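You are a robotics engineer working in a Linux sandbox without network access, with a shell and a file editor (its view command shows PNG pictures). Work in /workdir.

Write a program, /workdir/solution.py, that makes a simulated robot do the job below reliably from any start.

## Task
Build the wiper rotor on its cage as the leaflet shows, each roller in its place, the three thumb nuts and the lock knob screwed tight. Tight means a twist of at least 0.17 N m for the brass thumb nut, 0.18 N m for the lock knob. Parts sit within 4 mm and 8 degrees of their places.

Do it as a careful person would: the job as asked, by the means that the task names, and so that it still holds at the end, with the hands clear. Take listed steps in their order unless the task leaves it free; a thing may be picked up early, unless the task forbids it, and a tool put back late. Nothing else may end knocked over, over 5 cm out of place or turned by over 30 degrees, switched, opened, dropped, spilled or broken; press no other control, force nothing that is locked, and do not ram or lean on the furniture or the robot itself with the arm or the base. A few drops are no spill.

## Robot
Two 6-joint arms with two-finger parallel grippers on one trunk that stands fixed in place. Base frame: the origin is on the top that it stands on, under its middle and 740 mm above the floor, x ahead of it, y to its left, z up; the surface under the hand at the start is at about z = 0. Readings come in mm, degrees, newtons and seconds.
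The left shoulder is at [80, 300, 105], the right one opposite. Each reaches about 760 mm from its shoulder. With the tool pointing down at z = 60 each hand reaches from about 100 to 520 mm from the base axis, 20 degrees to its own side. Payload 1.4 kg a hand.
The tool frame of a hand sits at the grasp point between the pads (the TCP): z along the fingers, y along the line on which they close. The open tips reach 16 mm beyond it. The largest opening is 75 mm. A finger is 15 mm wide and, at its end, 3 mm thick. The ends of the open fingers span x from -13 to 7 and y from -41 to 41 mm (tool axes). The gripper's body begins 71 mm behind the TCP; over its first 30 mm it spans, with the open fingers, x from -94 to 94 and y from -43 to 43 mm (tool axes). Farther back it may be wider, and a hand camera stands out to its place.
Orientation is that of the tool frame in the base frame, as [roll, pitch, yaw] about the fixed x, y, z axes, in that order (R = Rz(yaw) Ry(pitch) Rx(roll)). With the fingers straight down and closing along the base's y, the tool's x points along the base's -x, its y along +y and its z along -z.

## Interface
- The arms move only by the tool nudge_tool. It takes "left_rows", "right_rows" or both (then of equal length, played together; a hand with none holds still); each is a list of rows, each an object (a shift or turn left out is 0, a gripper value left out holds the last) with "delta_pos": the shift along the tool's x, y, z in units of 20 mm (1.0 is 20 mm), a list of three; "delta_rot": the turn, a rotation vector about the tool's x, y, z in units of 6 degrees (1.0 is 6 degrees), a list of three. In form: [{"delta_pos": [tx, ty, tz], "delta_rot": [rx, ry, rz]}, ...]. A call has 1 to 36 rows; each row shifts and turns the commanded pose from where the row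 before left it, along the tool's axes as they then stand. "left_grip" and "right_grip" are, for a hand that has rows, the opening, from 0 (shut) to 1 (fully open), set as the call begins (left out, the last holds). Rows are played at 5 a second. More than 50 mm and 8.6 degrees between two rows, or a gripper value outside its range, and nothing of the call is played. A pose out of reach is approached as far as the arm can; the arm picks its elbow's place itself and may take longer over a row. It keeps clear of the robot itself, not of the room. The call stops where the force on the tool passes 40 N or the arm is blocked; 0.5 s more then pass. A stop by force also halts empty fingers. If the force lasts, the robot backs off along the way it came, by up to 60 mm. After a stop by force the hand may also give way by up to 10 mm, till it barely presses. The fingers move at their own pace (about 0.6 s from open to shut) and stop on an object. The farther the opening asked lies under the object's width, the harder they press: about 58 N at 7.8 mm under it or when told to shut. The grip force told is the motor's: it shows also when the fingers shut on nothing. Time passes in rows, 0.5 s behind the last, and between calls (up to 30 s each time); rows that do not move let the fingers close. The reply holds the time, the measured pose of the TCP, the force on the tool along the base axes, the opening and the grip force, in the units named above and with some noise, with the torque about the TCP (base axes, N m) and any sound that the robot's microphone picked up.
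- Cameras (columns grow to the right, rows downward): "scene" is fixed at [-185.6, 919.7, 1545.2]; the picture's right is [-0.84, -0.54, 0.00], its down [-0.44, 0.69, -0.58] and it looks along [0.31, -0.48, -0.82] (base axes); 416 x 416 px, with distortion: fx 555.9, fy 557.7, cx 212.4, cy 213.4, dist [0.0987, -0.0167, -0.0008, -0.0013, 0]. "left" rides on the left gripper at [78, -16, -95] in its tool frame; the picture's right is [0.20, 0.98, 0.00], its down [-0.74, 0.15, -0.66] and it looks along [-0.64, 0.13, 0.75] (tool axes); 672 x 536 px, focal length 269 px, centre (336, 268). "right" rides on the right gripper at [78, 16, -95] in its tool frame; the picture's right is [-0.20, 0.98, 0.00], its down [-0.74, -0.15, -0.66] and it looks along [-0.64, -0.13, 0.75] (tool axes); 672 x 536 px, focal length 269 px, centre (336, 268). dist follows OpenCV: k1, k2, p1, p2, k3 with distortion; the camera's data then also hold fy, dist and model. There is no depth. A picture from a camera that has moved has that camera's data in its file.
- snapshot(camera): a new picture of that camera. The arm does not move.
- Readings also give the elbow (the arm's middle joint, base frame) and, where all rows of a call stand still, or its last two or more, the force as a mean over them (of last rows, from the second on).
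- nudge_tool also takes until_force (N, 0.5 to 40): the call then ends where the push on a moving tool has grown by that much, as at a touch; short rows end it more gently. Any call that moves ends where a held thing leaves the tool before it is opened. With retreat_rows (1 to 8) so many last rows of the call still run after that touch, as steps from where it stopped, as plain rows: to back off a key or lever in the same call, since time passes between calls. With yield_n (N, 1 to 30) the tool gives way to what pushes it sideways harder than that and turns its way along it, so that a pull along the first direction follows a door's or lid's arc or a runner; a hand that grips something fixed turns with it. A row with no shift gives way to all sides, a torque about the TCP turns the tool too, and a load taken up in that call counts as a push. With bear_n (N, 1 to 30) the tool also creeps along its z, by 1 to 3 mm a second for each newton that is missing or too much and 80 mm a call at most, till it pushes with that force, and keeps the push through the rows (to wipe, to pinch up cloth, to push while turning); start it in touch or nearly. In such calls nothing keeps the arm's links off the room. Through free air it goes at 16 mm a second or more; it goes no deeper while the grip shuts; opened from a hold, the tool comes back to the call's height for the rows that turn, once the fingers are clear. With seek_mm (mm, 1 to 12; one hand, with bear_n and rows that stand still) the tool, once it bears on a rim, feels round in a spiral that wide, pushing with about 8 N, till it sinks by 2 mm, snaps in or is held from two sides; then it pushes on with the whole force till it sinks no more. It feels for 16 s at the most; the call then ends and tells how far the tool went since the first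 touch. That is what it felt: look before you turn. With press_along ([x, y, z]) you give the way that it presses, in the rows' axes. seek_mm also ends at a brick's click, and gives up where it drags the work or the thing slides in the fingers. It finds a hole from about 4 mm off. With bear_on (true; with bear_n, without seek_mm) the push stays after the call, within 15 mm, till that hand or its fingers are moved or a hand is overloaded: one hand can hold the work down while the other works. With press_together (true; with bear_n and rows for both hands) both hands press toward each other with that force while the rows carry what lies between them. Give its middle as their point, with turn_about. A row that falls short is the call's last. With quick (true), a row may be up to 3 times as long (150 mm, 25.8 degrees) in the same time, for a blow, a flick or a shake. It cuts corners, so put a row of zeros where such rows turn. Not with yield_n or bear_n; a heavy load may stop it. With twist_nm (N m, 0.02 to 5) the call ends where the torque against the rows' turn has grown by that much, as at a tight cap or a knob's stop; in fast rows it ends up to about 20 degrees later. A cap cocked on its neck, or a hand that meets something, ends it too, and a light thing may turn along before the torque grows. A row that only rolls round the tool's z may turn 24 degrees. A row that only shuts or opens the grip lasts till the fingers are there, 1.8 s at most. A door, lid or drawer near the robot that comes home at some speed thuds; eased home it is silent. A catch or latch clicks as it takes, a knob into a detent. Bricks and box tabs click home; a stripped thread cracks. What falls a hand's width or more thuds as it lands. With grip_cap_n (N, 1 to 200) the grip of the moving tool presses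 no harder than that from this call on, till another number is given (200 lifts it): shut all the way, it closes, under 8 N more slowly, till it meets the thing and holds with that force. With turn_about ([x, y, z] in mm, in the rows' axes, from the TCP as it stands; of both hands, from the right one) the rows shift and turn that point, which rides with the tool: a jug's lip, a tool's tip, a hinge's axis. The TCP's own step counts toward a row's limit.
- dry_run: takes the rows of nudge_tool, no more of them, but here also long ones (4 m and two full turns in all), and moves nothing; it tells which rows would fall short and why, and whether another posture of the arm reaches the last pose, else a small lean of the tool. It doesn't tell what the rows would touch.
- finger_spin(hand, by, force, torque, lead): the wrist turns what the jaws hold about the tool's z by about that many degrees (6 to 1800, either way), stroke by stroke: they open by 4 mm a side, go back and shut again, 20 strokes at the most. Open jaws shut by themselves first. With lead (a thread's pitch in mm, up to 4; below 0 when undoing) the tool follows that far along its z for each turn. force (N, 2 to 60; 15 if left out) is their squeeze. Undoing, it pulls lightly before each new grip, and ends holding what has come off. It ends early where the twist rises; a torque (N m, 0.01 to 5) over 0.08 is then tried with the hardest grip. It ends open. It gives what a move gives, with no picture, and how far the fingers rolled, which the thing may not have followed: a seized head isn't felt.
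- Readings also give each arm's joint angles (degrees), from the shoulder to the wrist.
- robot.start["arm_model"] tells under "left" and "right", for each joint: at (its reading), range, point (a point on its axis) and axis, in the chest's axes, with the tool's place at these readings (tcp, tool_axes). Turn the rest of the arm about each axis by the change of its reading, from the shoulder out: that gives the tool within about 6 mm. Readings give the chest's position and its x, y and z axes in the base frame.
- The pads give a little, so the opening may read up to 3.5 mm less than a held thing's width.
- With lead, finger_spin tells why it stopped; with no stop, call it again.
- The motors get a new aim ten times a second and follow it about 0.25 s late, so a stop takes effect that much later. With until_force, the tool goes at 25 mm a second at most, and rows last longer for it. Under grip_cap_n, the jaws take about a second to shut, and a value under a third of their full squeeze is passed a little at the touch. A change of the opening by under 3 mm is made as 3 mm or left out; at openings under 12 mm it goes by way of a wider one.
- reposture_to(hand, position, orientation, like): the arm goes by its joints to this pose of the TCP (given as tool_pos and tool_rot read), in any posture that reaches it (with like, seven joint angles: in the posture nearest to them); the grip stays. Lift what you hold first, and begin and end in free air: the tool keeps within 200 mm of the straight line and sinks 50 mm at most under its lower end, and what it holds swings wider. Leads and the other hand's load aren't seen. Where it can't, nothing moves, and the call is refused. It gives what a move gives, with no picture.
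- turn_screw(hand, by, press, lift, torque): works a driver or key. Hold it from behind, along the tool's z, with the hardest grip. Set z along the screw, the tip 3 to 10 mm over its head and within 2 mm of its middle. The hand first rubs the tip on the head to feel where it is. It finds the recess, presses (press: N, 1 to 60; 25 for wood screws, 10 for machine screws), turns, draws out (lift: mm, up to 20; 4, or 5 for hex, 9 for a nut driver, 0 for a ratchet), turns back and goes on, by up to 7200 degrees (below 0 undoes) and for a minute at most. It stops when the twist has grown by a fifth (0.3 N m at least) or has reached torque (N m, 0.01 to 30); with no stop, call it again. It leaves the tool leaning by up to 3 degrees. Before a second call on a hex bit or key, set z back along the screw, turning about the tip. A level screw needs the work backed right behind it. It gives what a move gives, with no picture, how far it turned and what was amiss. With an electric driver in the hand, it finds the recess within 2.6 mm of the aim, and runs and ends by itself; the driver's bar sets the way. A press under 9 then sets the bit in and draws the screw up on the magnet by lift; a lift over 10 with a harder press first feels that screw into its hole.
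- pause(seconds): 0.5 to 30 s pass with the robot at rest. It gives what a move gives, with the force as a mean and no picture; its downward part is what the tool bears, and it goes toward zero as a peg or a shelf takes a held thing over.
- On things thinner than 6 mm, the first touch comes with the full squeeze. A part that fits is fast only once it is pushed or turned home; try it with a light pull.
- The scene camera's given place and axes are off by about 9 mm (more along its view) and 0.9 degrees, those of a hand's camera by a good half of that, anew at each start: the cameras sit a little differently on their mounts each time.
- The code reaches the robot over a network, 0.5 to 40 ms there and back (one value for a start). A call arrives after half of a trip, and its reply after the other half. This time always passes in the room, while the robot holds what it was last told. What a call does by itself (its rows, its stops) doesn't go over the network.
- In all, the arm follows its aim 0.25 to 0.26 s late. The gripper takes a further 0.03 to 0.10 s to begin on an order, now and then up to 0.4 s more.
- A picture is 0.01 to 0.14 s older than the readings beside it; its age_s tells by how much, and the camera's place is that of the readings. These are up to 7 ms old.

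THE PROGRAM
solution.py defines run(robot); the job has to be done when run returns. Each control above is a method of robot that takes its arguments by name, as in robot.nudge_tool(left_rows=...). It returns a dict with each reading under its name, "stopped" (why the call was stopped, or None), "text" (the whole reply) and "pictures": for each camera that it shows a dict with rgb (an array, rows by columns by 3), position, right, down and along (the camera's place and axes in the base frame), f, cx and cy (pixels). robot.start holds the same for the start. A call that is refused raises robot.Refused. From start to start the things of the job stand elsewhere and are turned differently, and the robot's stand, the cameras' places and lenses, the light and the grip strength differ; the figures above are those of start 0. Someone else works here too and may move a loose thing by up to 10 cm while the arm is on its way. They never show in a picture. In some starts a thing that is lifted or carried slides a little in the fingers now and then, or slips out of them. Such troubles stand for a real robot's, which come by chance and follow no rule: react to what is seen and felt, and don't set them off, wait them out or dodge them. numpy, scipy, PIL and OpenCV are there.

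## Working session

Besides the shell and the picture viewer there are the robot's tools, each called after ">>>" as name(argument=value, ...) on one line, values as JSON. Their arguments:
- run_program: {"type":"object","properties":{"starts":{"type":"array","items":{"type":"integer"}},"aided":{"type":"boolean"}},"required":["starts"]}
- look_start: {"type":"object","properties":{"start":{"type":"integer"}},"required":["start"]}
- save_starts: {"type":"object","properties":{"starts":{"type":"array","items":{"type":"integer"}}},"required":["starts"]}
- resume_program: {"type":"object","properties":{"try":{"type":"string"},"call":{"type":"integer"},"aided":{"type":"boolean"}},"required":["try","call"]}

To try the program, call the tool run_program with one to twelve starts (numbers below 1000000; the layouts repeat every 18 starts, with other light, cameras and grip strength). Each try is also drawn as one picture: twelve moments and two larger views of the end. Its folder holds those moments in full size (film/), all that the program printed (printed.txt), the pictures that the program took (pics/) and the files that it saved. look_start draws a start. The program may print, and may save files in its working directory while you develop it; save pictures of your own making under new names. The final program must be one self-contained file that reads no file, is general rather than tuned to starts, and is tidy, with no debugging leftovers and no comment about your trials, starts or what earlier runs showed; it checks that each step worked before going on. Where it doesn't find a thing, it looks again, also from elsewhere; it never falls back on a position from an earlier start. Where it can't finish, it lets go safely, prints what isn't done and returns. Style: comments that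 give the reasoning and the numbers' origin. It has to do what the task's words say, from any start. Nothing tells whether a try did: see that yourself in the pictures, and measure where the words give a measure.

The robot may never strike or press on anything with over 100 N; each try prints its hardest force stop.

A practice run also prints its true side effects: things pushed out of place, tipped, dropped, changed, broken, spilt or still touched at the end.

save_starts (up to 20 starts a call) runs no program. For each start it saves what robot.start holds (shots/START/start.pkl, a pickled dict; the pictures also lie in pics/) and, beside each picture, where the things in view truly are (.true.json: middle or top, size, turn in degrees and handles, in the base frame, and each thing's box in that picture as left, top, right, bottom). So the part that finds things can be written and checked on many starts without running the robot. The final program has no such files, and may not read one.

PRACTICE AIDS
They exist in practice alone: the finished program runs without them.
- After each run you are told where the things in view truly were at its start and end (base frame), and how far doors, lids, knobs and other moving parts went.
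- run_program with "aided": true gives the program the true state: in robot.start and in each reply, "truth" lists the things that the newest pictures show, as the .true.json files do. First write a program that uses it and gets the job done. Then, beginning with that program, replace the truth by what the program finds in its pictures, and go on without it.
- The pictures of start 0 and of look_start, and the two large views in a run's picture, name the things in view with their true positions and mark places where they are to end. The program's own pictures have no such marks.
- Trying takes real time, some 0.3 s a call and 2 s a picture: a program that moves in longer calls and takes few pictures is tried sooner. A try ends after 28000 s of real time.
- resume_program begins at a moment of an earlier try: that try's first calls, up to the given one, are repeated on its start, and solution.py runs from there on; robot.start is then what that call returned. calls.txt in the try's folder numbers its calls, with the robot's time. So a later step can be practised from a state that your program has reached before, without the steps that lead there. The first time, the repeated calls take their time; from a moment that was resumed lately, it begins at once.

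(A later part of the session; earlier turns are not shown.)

>>> run_program(starts=[18,19,20,21,22,23,24,25,26,27,28,29], aided=true)

```text
start 18: the simulator could not run this start; take another

start 19: the program ran to its end; ended at 1469 s after 531 calls; force stops 0; side effects: wr spider is still touched; picture: runs/021_start19/film.png
truly, at the start (base frame, mm): long roller middle [466.0, 21.0, 21.0], turned -30.0 degrees; short roller middle [317.0, 381.0, 11.0], turned 141.0 degrees; medium roller middle [160.0, 389.0, 16.0], turned -125.0 degrees; short roller middle [295.0, 257.0, 11.0], turned -47.0 degrees; long roller middle [419.0, 225.0, 21.0], turned -121.0 degrees; medium roller middle [272.0, -73.0, 16.0], turned 115.0 degrees; guide ring middle [421.0, -162.0, 16.0], turned -78.0 degrees; medium roller middle [439.0, 354.0, 16.0], turned 84.0 degrees; long roller middle [461.0, 212.0, 21.0], turned 9.0 degrees; short roller middle [206.0, 10.0, 11.0], turned -97.0 degrees; medium roller middle [334.0, 158.0, 16.0], turned -121.0 degrees; short roller middle [435.0, 466.0, 11.0], turned 117.0 degrees; long roller middle [401.0, 300.0, 21.0], turned 71.0 degrees; drive spider middle [265.0, -298.0, 37.0], turned 145.0 degrees; spreader disc middle [139.0, -68.0, 7.0], turned -118.0 degrees; hex coupling middle [221.0, -35.0, 10.0], turned 54.0 degrees
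truly, at the end (base frame, mm): long roller middle [415.0, 30.0, 133.0], turned -90.0 degrees; short roller middle [356.0, -5.0, 29.0], turned 90.0 degrees; medium roller middle [356.0, 64.0, 138.0], turned -125.0 degrees; short roller middle [415.0, 30.0, 101.0], turned -71.0 degrees; long roller middle [356.0, -5.0, 61.0], turned -127.0 degrees; medium roller middle [415.0, 30.0, 66.0], turned 145.0 degrees; guide ring middle [376.0, 30.0, 86.0], turned -90.0 degrees; medium roller middle [356.0, 65.0, 106.0], turned 40.0 degrees; long roller middle [355.0, -5.0, 111.0], turned -36.0 degrees; short roller middle [355.0, 65.0, 71.0], turned -99.0 degrees; medium roller middle [415.0, 30.0, 34.0], turned -121.0 degrees; short roller middle [355.0, -5.0, 143.0], turned 41.0 degrees; long roller middle [355.0, 65.0, 39.0], turned 13.0 degrees; drive spider middle [193.0, -508.0, 201.0], turned -92.0 degrees; spreader disc middle [139.0, -68.0, 7.0], turned -118.0 degrees; hex coupling middle [221.0, -35.0, 10.0], turned 54.0 degrees
-----------------------------------------------------------------------------------------------------------------------------------------------------------------------------------------------------------------------------------------------------------------------------------------------------------------------------------------------------------------------------------------------------------------------------------------------------------------------------------------------------------------------------------------------------------------------------------------------------------------------------------------------------------------------------------------------------------------------------------------------------------------------------------------------------------------------------------------------------------------------------------------------------------------------------------------------------------------------------------------------------------------------------------------------------------------------------------------------------------------------------------------------------------------------------------------------------------------------------------------------------------------------------------------------------------------------------------------------------------------------------------------------------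--------------------------------------------------------------------------------------------------------------------------------------------------------------------------------------------------------------------------------------------------------------------------------------------------------------------------------------------------------------------------------------------------------------------------------------------------------------
362:Trouble with the drive spider on the rods: none is known to be on the table
407:SOUND thud
407:Trouble with the drive spider on the rods: the right arm was stopped: stopped in row 6 (right hand): the held thing left the tool;
407:Trouble with the drive spider on the rods: none is known to be on the table
480:Trouble with the drive spider on the rods: not to be found: drive spider
480:Trouble with the drive spider on the rods: none is known to be on the table
530:Trouble with the drive spider on the rods: not to be found: drive spider
530:Gave up: the drive spider on the rods could not be mounted.  Not done: the drive spider on the rods; the thumb nut on the green ro
t 1469 wall 3107 cpu 242

start 20: the simulator could not run this start; take another

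start 21: the program ran to its end; ended at 721 s after 258 calls; force stops 0; side effects: none; picture: runs/021_start21/film.png
truly, at the start (base frame, mm): long roller middle [118.0, 10.0, 21.0], turned 92.0 degrees; short roller middle [359.0, 286.0, 11.0], turned -85.0 degrees; medium roller middle [419.0, 186.0, 16.0], turned 69.0 degrees; short roller middle [554.0, 83.0, 11.0], turned 92.0 degrees; long roller middle [135.0, 96.0, 21.0], turned -59.0 degrees; medium roller middle [226.0, 442.0, 16.0], turned 34.0 degrees; guide ring middle [426.0, -135.0, 14.0], turned -69.0 degrees; medium roller middle [446.0, 358.0, 16.0], turned -98.0 degrees; long roller middle [424.0, 226.0, 21.0], turned -177.0 degrees; short roller middle [212.0, 266.0, 11.0], turned 134.0 degrees; long roller middle [343.0, 135.0, 21.0], turned -77.0 degrees; drive spider middle [582.0, -176.0, 37.0], turned 42.0 degrees; spreader disc middle [208.0, -123.0, 7.0], turned -81.0 degrees; hex coupling middle [281.0, -90.0, 10.0], turned -96.0 degrees; brass thumb nut middle [261.0, -283.0, 7.0], turned 164.0 degrees; brass thumb nut middle [201.0, -250.0, 7.0], turned 66.0 degrees
truly, at the end (base frame, mm): long roller middle [354.0, -5.0, 111.0], turned 122.0 degrees; medium roller middle [415.0, 30.0, 66.0], turned 36.0 degrees; short roller middle [355.0, 65.0, 71.0], turned 78.0 degrees; long roller middle [355.0, -4.0, 61.0], turned -29.0 degrees; medium roller middle [491.0, 326.0, 9.0], turned -162.0 degrees; guide ring middle [375.0, 29.0, 86.0], turned -90.0 degrees; medium roller middle [355.0, 64.0, 106.0], turned -128.0 degrees; short roller middle [212.0, 266.0, 11.0], turned 134.0 degrees; medium roller middle [415.0, 30.0, 34.0], turned -56.0 degrees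; short roller middle [415.0, 30.0, 101.0], turned 43.0 degrees; long roller middle [355.0, 65.0, 39.0], turned -14.0 degrees; drive spider middle [582.0, -176.0, 37.0], turned 42.0 degrees; spreader disc middle [208.0, -123.0, 7.0], turned -81.0 degrees; hex coupling middle [281.0, -90.0, 10.0], turned -96.0 degrees; brass thumb nut middle [261.0, -283.0, 7.0], turned 164.0 degrees; brass thumb nut middle [201.0, -250.0, 7.0], turned 66.0 degrees
-----------------------------------------------------------------------------------------------------------------------------------------------------------------------------------------------------------------------------------------------------------------------------------------------------------------------------------------------------------------------------------------------------------------------------------------------------------------------------------------------------------------------------------------------------------------------------------------------------------------------------------------------------------------------------------------------------------------------------------------------------------------------------------------------------------------------------------------------------------------------------------------------------------------------------------------------------------------------------------------------------------------------------------------------------------------------------------------------------------------------------------------------------------------------------------------------------------------------------------------------------------------------------------------------------------------------------------------------------------------------------------------------------------------------------------------------------------------------------------------------------------------------------------------------------------------------------------------------------------------------------------------------------------------------------------------------------------------------------
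257:Trouble with the medium roller in layer 4 of the red rod: no hand can get at a medium roller
257:Trouble with the medium roller in layer 4 of the red rod: no hand can get at a medium roller
257:Trouble with the medium roller in layer 4 of the red rod: no hand can get at a medium roller
257:Trouble with the medium roller in layer 4 of the red rod: no hand can get at a medium roller
257:Trouble with the medium roller in layer 4 of the red rod: no hand can get at a medium roller
257:Trouble with the medium roller in layer 4 of the red rod: no hand can get at a medium roller
257:Trouble with the medium roller in layer 4 of the red rod: no hand can get at a medium roller
257:Gave up: the medium roller in layer 4 of the red rod could not be mounted.  Not done: the medium roller in layer 4 of the red rod;
t 721 wall 1770 cpu 175

start 22: the program ran to its end; ended at 1394 s after 497 calls; force stops 0; side effects: wr spider is still touched; picture: runs/021_start22/film.png
truly, at the start (base frame, mm): long roller middle [337.0, 258.0, 21.0], turned 178.0 degrees; short roller middle [268.0, -157.0, 11.0], turned -156.0 degrees; medium roller middle [329.0, 74.0, 16.0], turned -30.0 degrees; short roller middle [210.0, 65.0, 11.0], turned -177.0 degrees; long roller middle [462.0, 118.0, 21.0], turned 115.0 degrees; medium roller middle [393.0, 263.0, 16.0], turned -151.0 degrees; guide ring middle [383.0, -235.0, 13.0], turned -70.0 degrees; medium roller middle [275.0, 96.0, 16.0], turned -67.0 degrees; long roller middle [358.0, 340.0, 21.0], turned -121.0 degrees; short roller middle [454.0, 276.0, 11.0], turned -42.0 degrees; medium roller middle [166.0, 101.0, 16.0], turned 5.0 degrees; short roller middle [519.0, -5.0, 11.0], turned -163.0 degrees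; long roller middle [487.0, 72.0, 21.0], turned 35.0 degrees; drive spider middle [245.0, -376.0, 37.0], turned -110.0 degrees; spreader disc middle [250.0, -85.0, 7.0], turned 93.0 degrees; hex coupling middle [211.0, -146.0, 10.0], turned 90.0 degrees
truly, at the end (base frame, mm): long roller middle [355.0, -35.0, 39.0], turned 149.0 degrees; short roller middle [355.0, -105.0, 29.0], turned -157.0 degrees; medium roller middle [415.0, -70.0, 34.0], turned -58.0 degrees; short roller middle [355.0, -35.0, 71.0], turned 151.0 degrees; long roller middle [356.0, -104.0, 61.0], turned 100.0 degrees; medium roller middle [355.0, -35.0, 106.0], turned 162.0 degrees; guide ring middle [375.0, -71.0, 86.0], turned -90.0 degrees; medium roller middle [415.0, -70.0, 66.0], turned -97.0 degrees; long roller middle [355.0, -105.0, 111.0], turned -159.0 degrees; short roller middle [355.0, -105.0, 143.0], turned -87.0 degrees; medium roller middle [355.0, -35.0, 138.0], turned -143.0 degrees; short roller middle [414.0, -70.0, 101.0], turned 167.0 degrees; long roller middle [415.0, -70.0, 133.0], turned 47.0 degrees; drive spider middle [187.0, -526.0, 202.0], turned 174.0 degrees; spreader disc middle [250.0, -85.0, 7.0], turned 93.0 degrees; hex coupling middle [211.0, -146.0, 10.0], turned 90.0 degrees
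----------------------------------------------------------------------------------------------------------------------------------------------------------------------------------------------------------------------------------------------------------------------------------------------------------------------------------------------------------------------------------------------------------------------------------------------------------------------------------------------------------------------------------------------------------------------------------------------------------------------------------------------------------------------------------------------------------------------------------------------------------------------------------------------------------------------------------------------------------------------------------------------------------------------------------------------------------------------------------------------------------------------------------------------------------------------------------------------------------------------------------------------------------------------------------------------------------------------------------------------------------------------------------------------------------------------------------------------------------------------------------------------------------------------------------------------------------------------------------------------------------------------------------------------------------------------------------------------------------------------------------------------------------------------------------------------------------------------------------------------------------------------------------------------------------------------------------------------------------------------
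150:SOUND thud
150:Trouble with the medium roller in layer 2 of the green rod: the right arm was stopped: stopped in row 9 (right hand): the held thi
399:Trouble with the drive spider on the rods: not to be found: drive spider
399:Trouble with the drive spider on the rods: none is known to be on the table
447:Trouble with the drive spider on the rods: not to be found: drive spider
447:Trouble with the drive spider on the rods: none is known to be on the table
496:Trouble with the drive spider on the rods: not to be found: drive spider
496:Gave up: the drive spider on the rods could not be mounted.  Not done: the drive spider on the rods; the thumb nut on the green ro
t 1394 wall 2953 cpu 261

start 23: the program ran to its end; ended at 1194 s after 441 calls; force stops 0; side effects: none; picture: runs/021_start23/film.png
truly, at the start (base frame, mm): long roller middle [368.0, 294.0, 21.0], turned -177.0 degrees; short roller middle [353.0, 480.0, 11.0], turned -80.0 degrees; medium roller middle [286.0, 299.0, 16.0], turned 124.0 degrees; short roller middle [266.0, 431.0, 11.0], turned -164.0 degrees; long roller middle [227.0, 77.0, 21.0], turned -66.0 degrees; medium roller middle [188.0, 318.0, 16.0], turned -163.0 degrees; guide ring middle [392.0, -40.0, 16.0], turned -70.0 degrees; medium roller middle [390.0, 342.0, 16.0], turned -77.0 degrees; long roller middle [107.0, 469.0, 21.0], turned -129.0 degrees; short roller middle [423.0, 561.0, 11.0], turned -108.0 degrees; medium roller middle [423.0, 425.0, 16.0], turned -5.0 degrees; short roller middle [244.0, 383.0, 11.0], turned 40.0 degrees; long roller middle [197.0, 175.0, 21.0], turned -18.0 degrees; drive spider middle [313.0, -202.0, 37.0], turned 166.0 degrees; spreader disc middle [129.0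, -63.0, 7.0], turned 73.0 degrees; hex coupling middle [111.0, 158.0, 10.0], turned -68.0 degrees
truly, at the end (base frame, mm): short roller middle [415.0, 130.0, 101.0], turned 137.0 degrees; long roller middle [355.0, 165.0, 39.0], turned -52.0 degrees; medium roller middle [356.0, 165.0, 138.0], turned -114.0 degrees; guide ring middle [376.0, 130.0, 86.0], turned -90.0 degrees; medium roller middle [356.0, 165.0, 106.0], turned -107.0 degrees; long roller middle [415.0, 130.0, 133.0], turned 172.0 degrees; short roller middle [356.0, 95.0, 143.0], turned 11.0 degrees; long roller middle [355.0, 95.0, 111.0], turned -34.0 degrees; drive spider middle [267.0, 128.0, 12.0], turned -144.0 degrees; spreader disc middle [129.0, -63.0, 7.0], turned 73.0 degrees; hex coupling middle [111.0, 158.0, 10.0], turned -68.0 degrees; brass thumb nut middle [324.0, 226.0, 7.0], turned -15.0 degrees; brass thumb nut middle [343.0, -286.0, 7.0], turned 126.0 degrees; lock knob middle [151.0, 30.0, 8.0], turned -121.0 degrees
-----------------------------------------------------------------------------------------------------------------------------------------------------------------------------------------------------------------------------------------------------------------------------------------------------------------------------------------------------------------------------------------------------------------------------------------------------------------------------------------------------------------------------------------------------------------------------------------------------------------------------------------------------------------------------------------------------------------------------------------------------------------------------------------------------------------------------------------------------------------------------------------------------------------------------------------------------------------------------------------------------------------------------------------------------------------------------------------------------------------------------------------------------------------------------------------------------------------------------------------------------------------------------------------------------------------------------------------------------------------------------------------------------------------------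------------------------------------------------------------------------------------------------------------------------------------------------------------------------------------------------------------------------------------------------------------------------------------------------------------------------------------------------------------------------------
303:Trouble with the drive spider on the rods: the left arm was stopped: stopped in row 11 (left hand): the held thing left the tool; 
303:Trouble with the drive spider on the rods: none is known to be on the table
348:Trouble with the drive spider on the rods: not to be found: drive spider
348:Trouble with the drive spider on the rods: none is known to be on the table
394:Trouble with the drive spider on the rods: not to be found: drive spider
394:Trouble with the drive spider on the rods: none is known to be on the table
440:Trouble with the drive spider on the rods: not to be found: drive spider
440:Gave up: the drive spider on the rods could not be mounted.  Not done: the drive spider on the rods; the thumb nut on the green ro
t 1194 wall 2505 cpu 217

start 24: the program ran to its end; ended at 1292 s after 451 calls; force stops 0; side effects: wr spider is still touched; picture: runs/021_start24/film.png
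truly, at the start (base frame, mm): long roller middle [277.0, -15.0, 21.0], turned -141.0 degrees; short roller middle [231.0, -239.0, 11.0], turned -88.0 degrees; medium roller middle [290.0, 198.0, 16.0], turned 33.0 degrees; short roller middle [438.0, 99.0, 11.0], turned -149.0 degrees; long roller middle [169.0, 251.0, 21.0], turned -135.0 degrees; medium roller middle [487.0, 14.0, 16.0], turned 115.0 degrees; guide ring middle [338.0, -253.0, 11.0], turned -65.0 degrees; medium roller middle [405.0, 368.0, 16.0], turned 163.0 degrees; long roller middle [214.0, 158.0, 21.0], turned -129.0 degrees; short roller middle [466.0, 226.0, 11.0], turned -81.0 degrees; medium roller middle [287.0, 81.0, 16.0], turned -135.0 degrees; short roller middle [84.0, 18.0, 11.0], turned -147.0 degrees; long roller middle [284.0, -106.0, 21.0], turned -7.0 degrees; drive spider middle [496.0, -431.0, 37.0], turned 39.0 degrees; hex coupling middle [502.0, -182.0, 10.0], turned -45.0 degrees; brass thumb nut middle [332.0, -352.0, 7.0], turned -130.0 degrees
truly, at the end (base frame, mm): long roller middle [355.0, -104.0, 61.0], turned -114.0 degrees; short roller middle [415.0, -70.0, 101.0], turned -144.0 degrees; medium roller middle [415.0, -70.0, 66.0], turned 4.0 degrees; short roller middle [355.0, -36.0, 71.0], turned -169.0 degrees; long roller middle [415.0, -69.0, 133.0], turned -179.0 degrees; medium roller middle [355.0, -35.0, 138.0], turned 157.0 degrees; guide ring middle [375.0, -70.0, 86.0], turned 30.0 degrees; medium roller middle [355.0, -36.0, 106.0], turned 103.0 degrees; long roller middle [355.0, -105.0, 111.0], turned -178.0 degrees; short roller middle [354.0, -105.0, 143.0], turned -126.0 degrees; medium roller middle [415.0, -70.0, 34.0], turned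 -166.0 degrees; short roller middle [355.0, -105.0, 29.0], turned 147.0 degrees; long roller middle [354.0, -35.0, 39.0], turned -52.0 degrees; drive spider middle [184.0, -522.0, 213.0], turned -56.0 degrees; spreader disc middle [235.0, -457.0, 7.0], turned 20.0 degrees; hex coupling middle [502.0, -182.0, 10.0], turned -45.0 degrees
-------------------------------------------------------------------------------------------------------------------------------------------------------------------------------------------------------------------------------------------------------------------------------------------------------------------------------------------------------------------------------------------------------------------------------------------------------------------------------------------------------------------------------------------------------------------------------------------------------------------------------------------------------------------------------------------------------------------------------------------------------------------------------------------------------------------------------------------------------------------------------------------------------------------------------------------------------------------------------------------------------------------------------------------------------------------------------------------------------------------------------------------------------------------------------------------------------------------------------------------------------------------------------------------------------------------------------------------------------------------------------------------------------------------------------------------------------------------------------------------------------------------------------------------------------------------------------------------------------------------------------------------------------------------------------------------------------------------------------------------------------------------------------------------------------------------------------------------------------------------------------------------------------------------------------
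101:Trouble with the short roller in layer 1 of the yellow rod: it is no longer where it was
353:Trouble with the drive spider on the rods: not to be found: drive spider
353:Trouble with the drive spider on the rods: none is known to be on the table
401:Trouble with the drive spider on the rods: not to be found: drive spider
401:Trouble with the drive spider on the rods: none is known to be on the table
450:Trouble with the drive spider on the rods: not to be found: drive spider
450:Gave up: the drive spider on the rods could not be mounted.  Not done: the drive spider on the rods; the thumb nut on the green ro
t 1292 wall 2778 cpu 232

start 25: the program did not end by itself; ended at 166 s after 66 calls; force stops 0; side effects: none; picture: runs/021_start25/film.png
truly, at the start (base frame, mm): long roller middle [303.0, 151.0, 21.0], turned -180.0 degrees; medium roller middle [197.0, 208.0, 16.0], turned 146.0 degrees; short roller middle [235.0, 110.0, 11.0], turned 42.0 degrees; long roller middle [160.0, -83.0, 21.0], turned 166.0 degrees; medium roller middle [164.0, -160.0, 16.0], turned -137.0 degrees; guide ring middle [355.0, -310.0, 16.0], turned -70.0 degrees; medium roller middle [354.0, 189.0, 16.0], turned 118.0 degrees; long roller middle [323.0, 4.0, 21.0], turned -1.0 degrees; short roller middle [153.0, 263.0, 11.0], turned -125.0 degrees; medium roller middle [217.0, -165.0, 16.0], turned 116.0 degrees; short roller middle [316.0, 61.0, 11.0], turned 149.0 degrees; long roller middle [391.0, 38.0, 21.0], turned -4.0 degrees; drive spider middle [182.0, -317.0, 37.0], turned 141.0 degrees; spreader disc middle [481.0, -406.0, 7.0], turned -123.0 degrees; hex coupling middle [203.0, -504.0, 10.0], turned 88.0 degrees; brass thumb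 nut middle [488.0, -102.0, 7.0], turned 154.0 degrees
truly, at the end (base frame, mm): long roller middle [303.0, 151.0, 21.0], turned -180.0 degrees; short roller middle [244.0, -220.0, 11.0], turned 143.0 degrees; medium roller middle [197.0, 208.0, 16.0], turned 146.0 degrees; short roller middle [235.0, 110.0, 11.0], turned 42.0 degrees; long roller middle [160.0, -83.0, 21.0], turned 166.0 degrees; medium roller middle [164.0, -160.0, 16.0], turned -137.0 degrees; guide ring middle [355.0, -310.0, 16.0], turned -70.0 degrees; medium roller middle [354.0, 189.0, 16.0], turned 118.0 degrees; long roller middle [323.0, 4.0, 21.0], turned -1.0 degrees; short roller middle [153.0, 263.0, 11.0], turned -125.0 degrees; medium roller middle [217.0, -165.0, 16.0], turned 116.0 degrees; short roller middle [316.0, 61.0, 11.0], turned 149.0 degrees; long roller middle [391.0, 38.0, 21.0], turned -4.0 degrees; drive spider middle [182.0, -317.0, 37.0], turned 141.0 degrees; spreader disc middle [481.0, -406.0, 7.0], turned -123.0 degrees; hex coupling middle [203.0, -504.0, 10.0], turned 88.0 degrees

start 26: the program ran to its end; ended at 1052 s after 366 calls; force stops 0; side effects: none; picture: runs/021_start26/film.png
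truly, at the start (base frame, mm): long roller middle [34.0, 87.0, 21.0], turned 115.0 degrees; short roller middle [234.0, 15.0, 11.0], turned -121.0 degrees; medium roller middle [9.0, 200.0, 16.0], turned -111.0 degrees; short roller middle [325.0, -66.0, 11.0], turned 3.0 degrees; long roller middle [367.0, 138.0, 21.0], turned 88.0 degrees; medium roller middle [174.0, 274.0, 16.0], turned 8.0 degrees; guide ring middle [355.0, -160.0, 16.0], turned -70.0 degrees; medium roller middle [184.0, -94.0, 16.0], turned -101.0 degrees; long roller middle [164.0, 65.0, 21.0], turned 149.0 degrees; short roller middle [290.0, 182.0, 11.0], turned -175.0 degrees; medium roller middle [555.0, -19.0, 16.0], turned 20.0 degrees; short roller middle [140.0, 146.0, 11.0], turned 139.0 degrees; long roller middle [386.0, 192.0, 21.0], turned -72.0 degrees; drive spider middle [94.0, -93.0, 37.0], turned -97.0 degrees; spreader disc middle [372.0, -297.0, 7.0], turned 177.0 degrees; hex coupling middle [215.0, 193.0, 10.0], turned 80.0 degrees
truly, at the end (base frame, mm): long roller middle [34.0, 87.0, 21.0], turned 115.0 degrees; medium roller middle [9.0, 200.0, 16.0], turned -111.0 degrees; short roller middle [365.0, 30.0, 101.0], turned -41.0 degrees; long roller middle [305.0, 65.0, 39.0], turned 120.0 degrees; medium roller middle [305.0, 65.0, 106.0], turned -98.0 degrees; guide ring middle [324.0, 30.0, 86.0], turned 30.0 degrees; medium roller middle [365.0, 30.0, 34.0], turned -58.0 degrees; medium roller middle [365.0, 30.0, 66.0], turned -33.0 degrees; short roller middle [140.0, 146.0, 11.0], turned 139.0 degrees; long roller middle [306.0, -5.0, 111.0], turned -118.0 degrees; drive spider middle [94.0, -93.0, 37.0], turned -97.0 degrees; spreader disc middle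 [372.0, -297.0, 7.0], turned 177.0 degrees; hex coupling middle [215.0, 193.0, 10.0], turned 80.0 degrees; brass thumb nut middle [256.0, -159.0, 7.0], turned -93.0 degrees; brass thumb nut middle [490.0, -357.0, 7.0], turned -155.0 degrees; brass thumb nut middle [296.0, -264.0, 7.0], turned -34.0 degrees
----------------------------------------------------------------------------------------------------------------------------------------------------------------------------------------------------------------------------------------------------------------------------------------------------------------------------------------------------------------------------------------------------------------------------------------------------------------------------------------------------------------------------------------------------------------------------------------------------------------------------------------------------------------------------------------------------------------------------------------------------------------------------------------------------------------------------------------------------------------------------------------------------------------------------------------------------------------------------------------------------------------------------------------------------------------------------------------------------------------------------------------------------------------------------------------------------------------------------------------------------------------------------------------------------------------------------------------------------------------------------------------------------------------------------------------------------------------------------------------------------------------------------------------------------------------------------------------------------------------------------------------------------------------------------------------------------------------------------
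365:Trouble with the medium roller in layer 4 of the red rod: no hand can get at a medium roller
365:Trouble with the medium roller in layer 4 of the red rod: no hand can get at a medium roller
365:Trouble with the medium roller in layer 4 of the red rod: no hand can get at a medium roller
365:Trouble with the medium roller in layer 4 of the red rod: no hand can get at a medium roller
365:Trouble with the medium roller in layer 4 of the red rod: no hand can get at a medium roller
365:Trouble with the medium roller in layer 4 of the red rod: no hand can get at a medium roller
365:Trouble with the medium roller in layer 4 of the red rod: no hand can get at a medium roller
365:Gave up: the medium roller in layer 4 of the red rod could not be mounted.  Not done: the medium roller in layer 4 of the red rod;
t 1052 wall 2147 cpu 190

start 27: the simulator could not run this start; take another

start 28: the simulator could not run this start; take another

start 29: the program ran to its end; ended at 1210 s after 460 calls; force stops 0; side effects: none; picture: runs/021_start29/film.png
truly, at the start (base frame, mm): short roller middle [277.0, -282.0, 11.0], turned -10.0 degrees; medium roller middle [374.0, 48.0, 16.0], turned -150.0 degrees; short roller middle [98.0, -42.0, 11.0], turned 99.0 degrees; long roller middle [396.0, 268.0, 21.0], turned -140.0 degrees; medium roller middle [374.0, 134.0, 16.0], turned -127.0 degrees; guide ring middle [418.0, -344.0, 16.0], turned -71.0 degrees; medium roller middle [226.0, 246.0, 16.0], turned -128.0 degrees; long roller middle [191.0, -149.0, 21.0], turned -100.0 degrees; short roller middle [254.0, -119.0, 11.0], turned 81.0 degrees; short roller middle [330.0, 174.0, 11.0], turned 39.0 degrees; long roller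 middle [300.0, 91.0, 21.0], turned 70.0 degrees; drive spider middle [267.0, -597.0, 37.0], turned -32.0 degrees; spreader disc middle [412.0, -532.0, 7.0], turned 45.0 degrees; hex coupling middle [278.0, -398.0, 10.0], turned -154.0 degrees; brass thumb nut middle [527.0, -461.0, 7.0], turned 48.0 degrees; brass thumb nut middle [301.0, -348.0, 7.0], turned -11.0 degrees
truly, at the end (base frame, mm): long roller middle [356.0, -135.0, 39.0], turned 145.0 degrees; short roller middle [356.0, -135.0, 71.0], turned 31.0 degrees; medium roller middle [416.0, -170.0, 34.0], turned -169.0 degrees; short roller middle [415.0, -170.0, 101.0], turned 53.0 degrees; long roller middle [414.0, -170.0, 133.0], turned -171.0 degrees; medium roller middle [415.0, -169.0, 66.0], turned -134.0 degrees; guide ring middle [374.0, -170.0, 86.0], turned -90.0 degrees; medium roller middle [355.0, -135.0, 138.0], turned -173.0 degrees; long roller middle [355.0, -205.0, 111.0], turned -115.0 degrees; short roller middle [355.0, -204.0, 29.0], turned 65.0 degrees; medium roller middle [355.0, -136.0, 106.0], turned -132.0 degrees; short roller middle [355.0, -204.0, 143.0], turned -7.0 degrees; drive spider middle [144.0, -720.0, 11.0], turned -122.0 degrees; spreader disc middle [412.0, -532.0, 7.0], turned 45.0 degrees; hex coupling middle [278.0, -398.0, 10.0], turned -154.0 degrees; brass thumb nut middle [527.0, -461.0, 7.0], turned 48.0 degrees
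-----------------------------------------------------------------------------------------------------------------------------------------------------------------------------------------------------------------------------------------------------------------------------------------------------------------------------------------------------------------------------------------------------------------------------------------------------------------------------------------------------------------------------------------------------------------------------------------------------------------------------------------------------------------------------------------------------------------------------------------------------------------------------------------------------------------------------------------------------------------------------------------------------------------------------------------------------------------------------------------------------------------------------------------------------------------------------------------------------------------------------------------------------------------------------------------------------------------------------------------------------------------------------------------------------------------------------------------------------------------------------------------------------------------------------------------------------------------------------------------------------------------------------------------------------------------------------------------------------------------------------------------------------------------------------------------------------------------------------------------------------------------------------------------------------
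325:Trouble with the drive spider on the rods: the right arm was stopped: stopped in row 20 (right hand): the held thing left the tool
325:Trouble with the drive spider on the rods: none is known to be on the table
365:Trouble with the drive spider on the rods: not to be found: drive spider
365:Trouble with the drive spider on the rods: none is known to be on the table
412:Trouble with the drive spider on the rods: not to be found: drive spider
412:Trouble with the drive spider on the rods: none is known to be on the table
459:Trouble with the drive spider on the rods: not to be found: drive spider
459:Gave up: the drive spider on the rods could not be mounted.  Not done: the drive spider on the rods; the thumb nut on the green ro
t 1210 wall 2502 cpu 230
```

```bash
cd /workdir; ls; wc -l src/*; ls runs | tail -15
```

```text
build.py
dev.py
exp.py
fake.py
hooks.py
lib0.py
old
pics
plan_all.py
runs
shots
show.py
solution.py
src
start0
state.py
t1.py
t2.py
t3.py
v
   104 src/a_head.py
   108 src/b_arm.py
   301 src/c_see.py
   151 src/d_models.py
   321 src/e_move.py
   104 src/f_calib.py
   105 src/g_survey.py
   194 src/h_find.py
   180 src/i_plan.py
   172 src/j_bench.py
   355 src/k_work.py
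   101 src/l_run.py
  2196 total
019_start7
020_start2
020_start3
021_start18
021_start19
021_start20
021_start21
021_start22
021_start23
021_start24
021_start25
021_start26
021_start27
021_start28
021_start29
```

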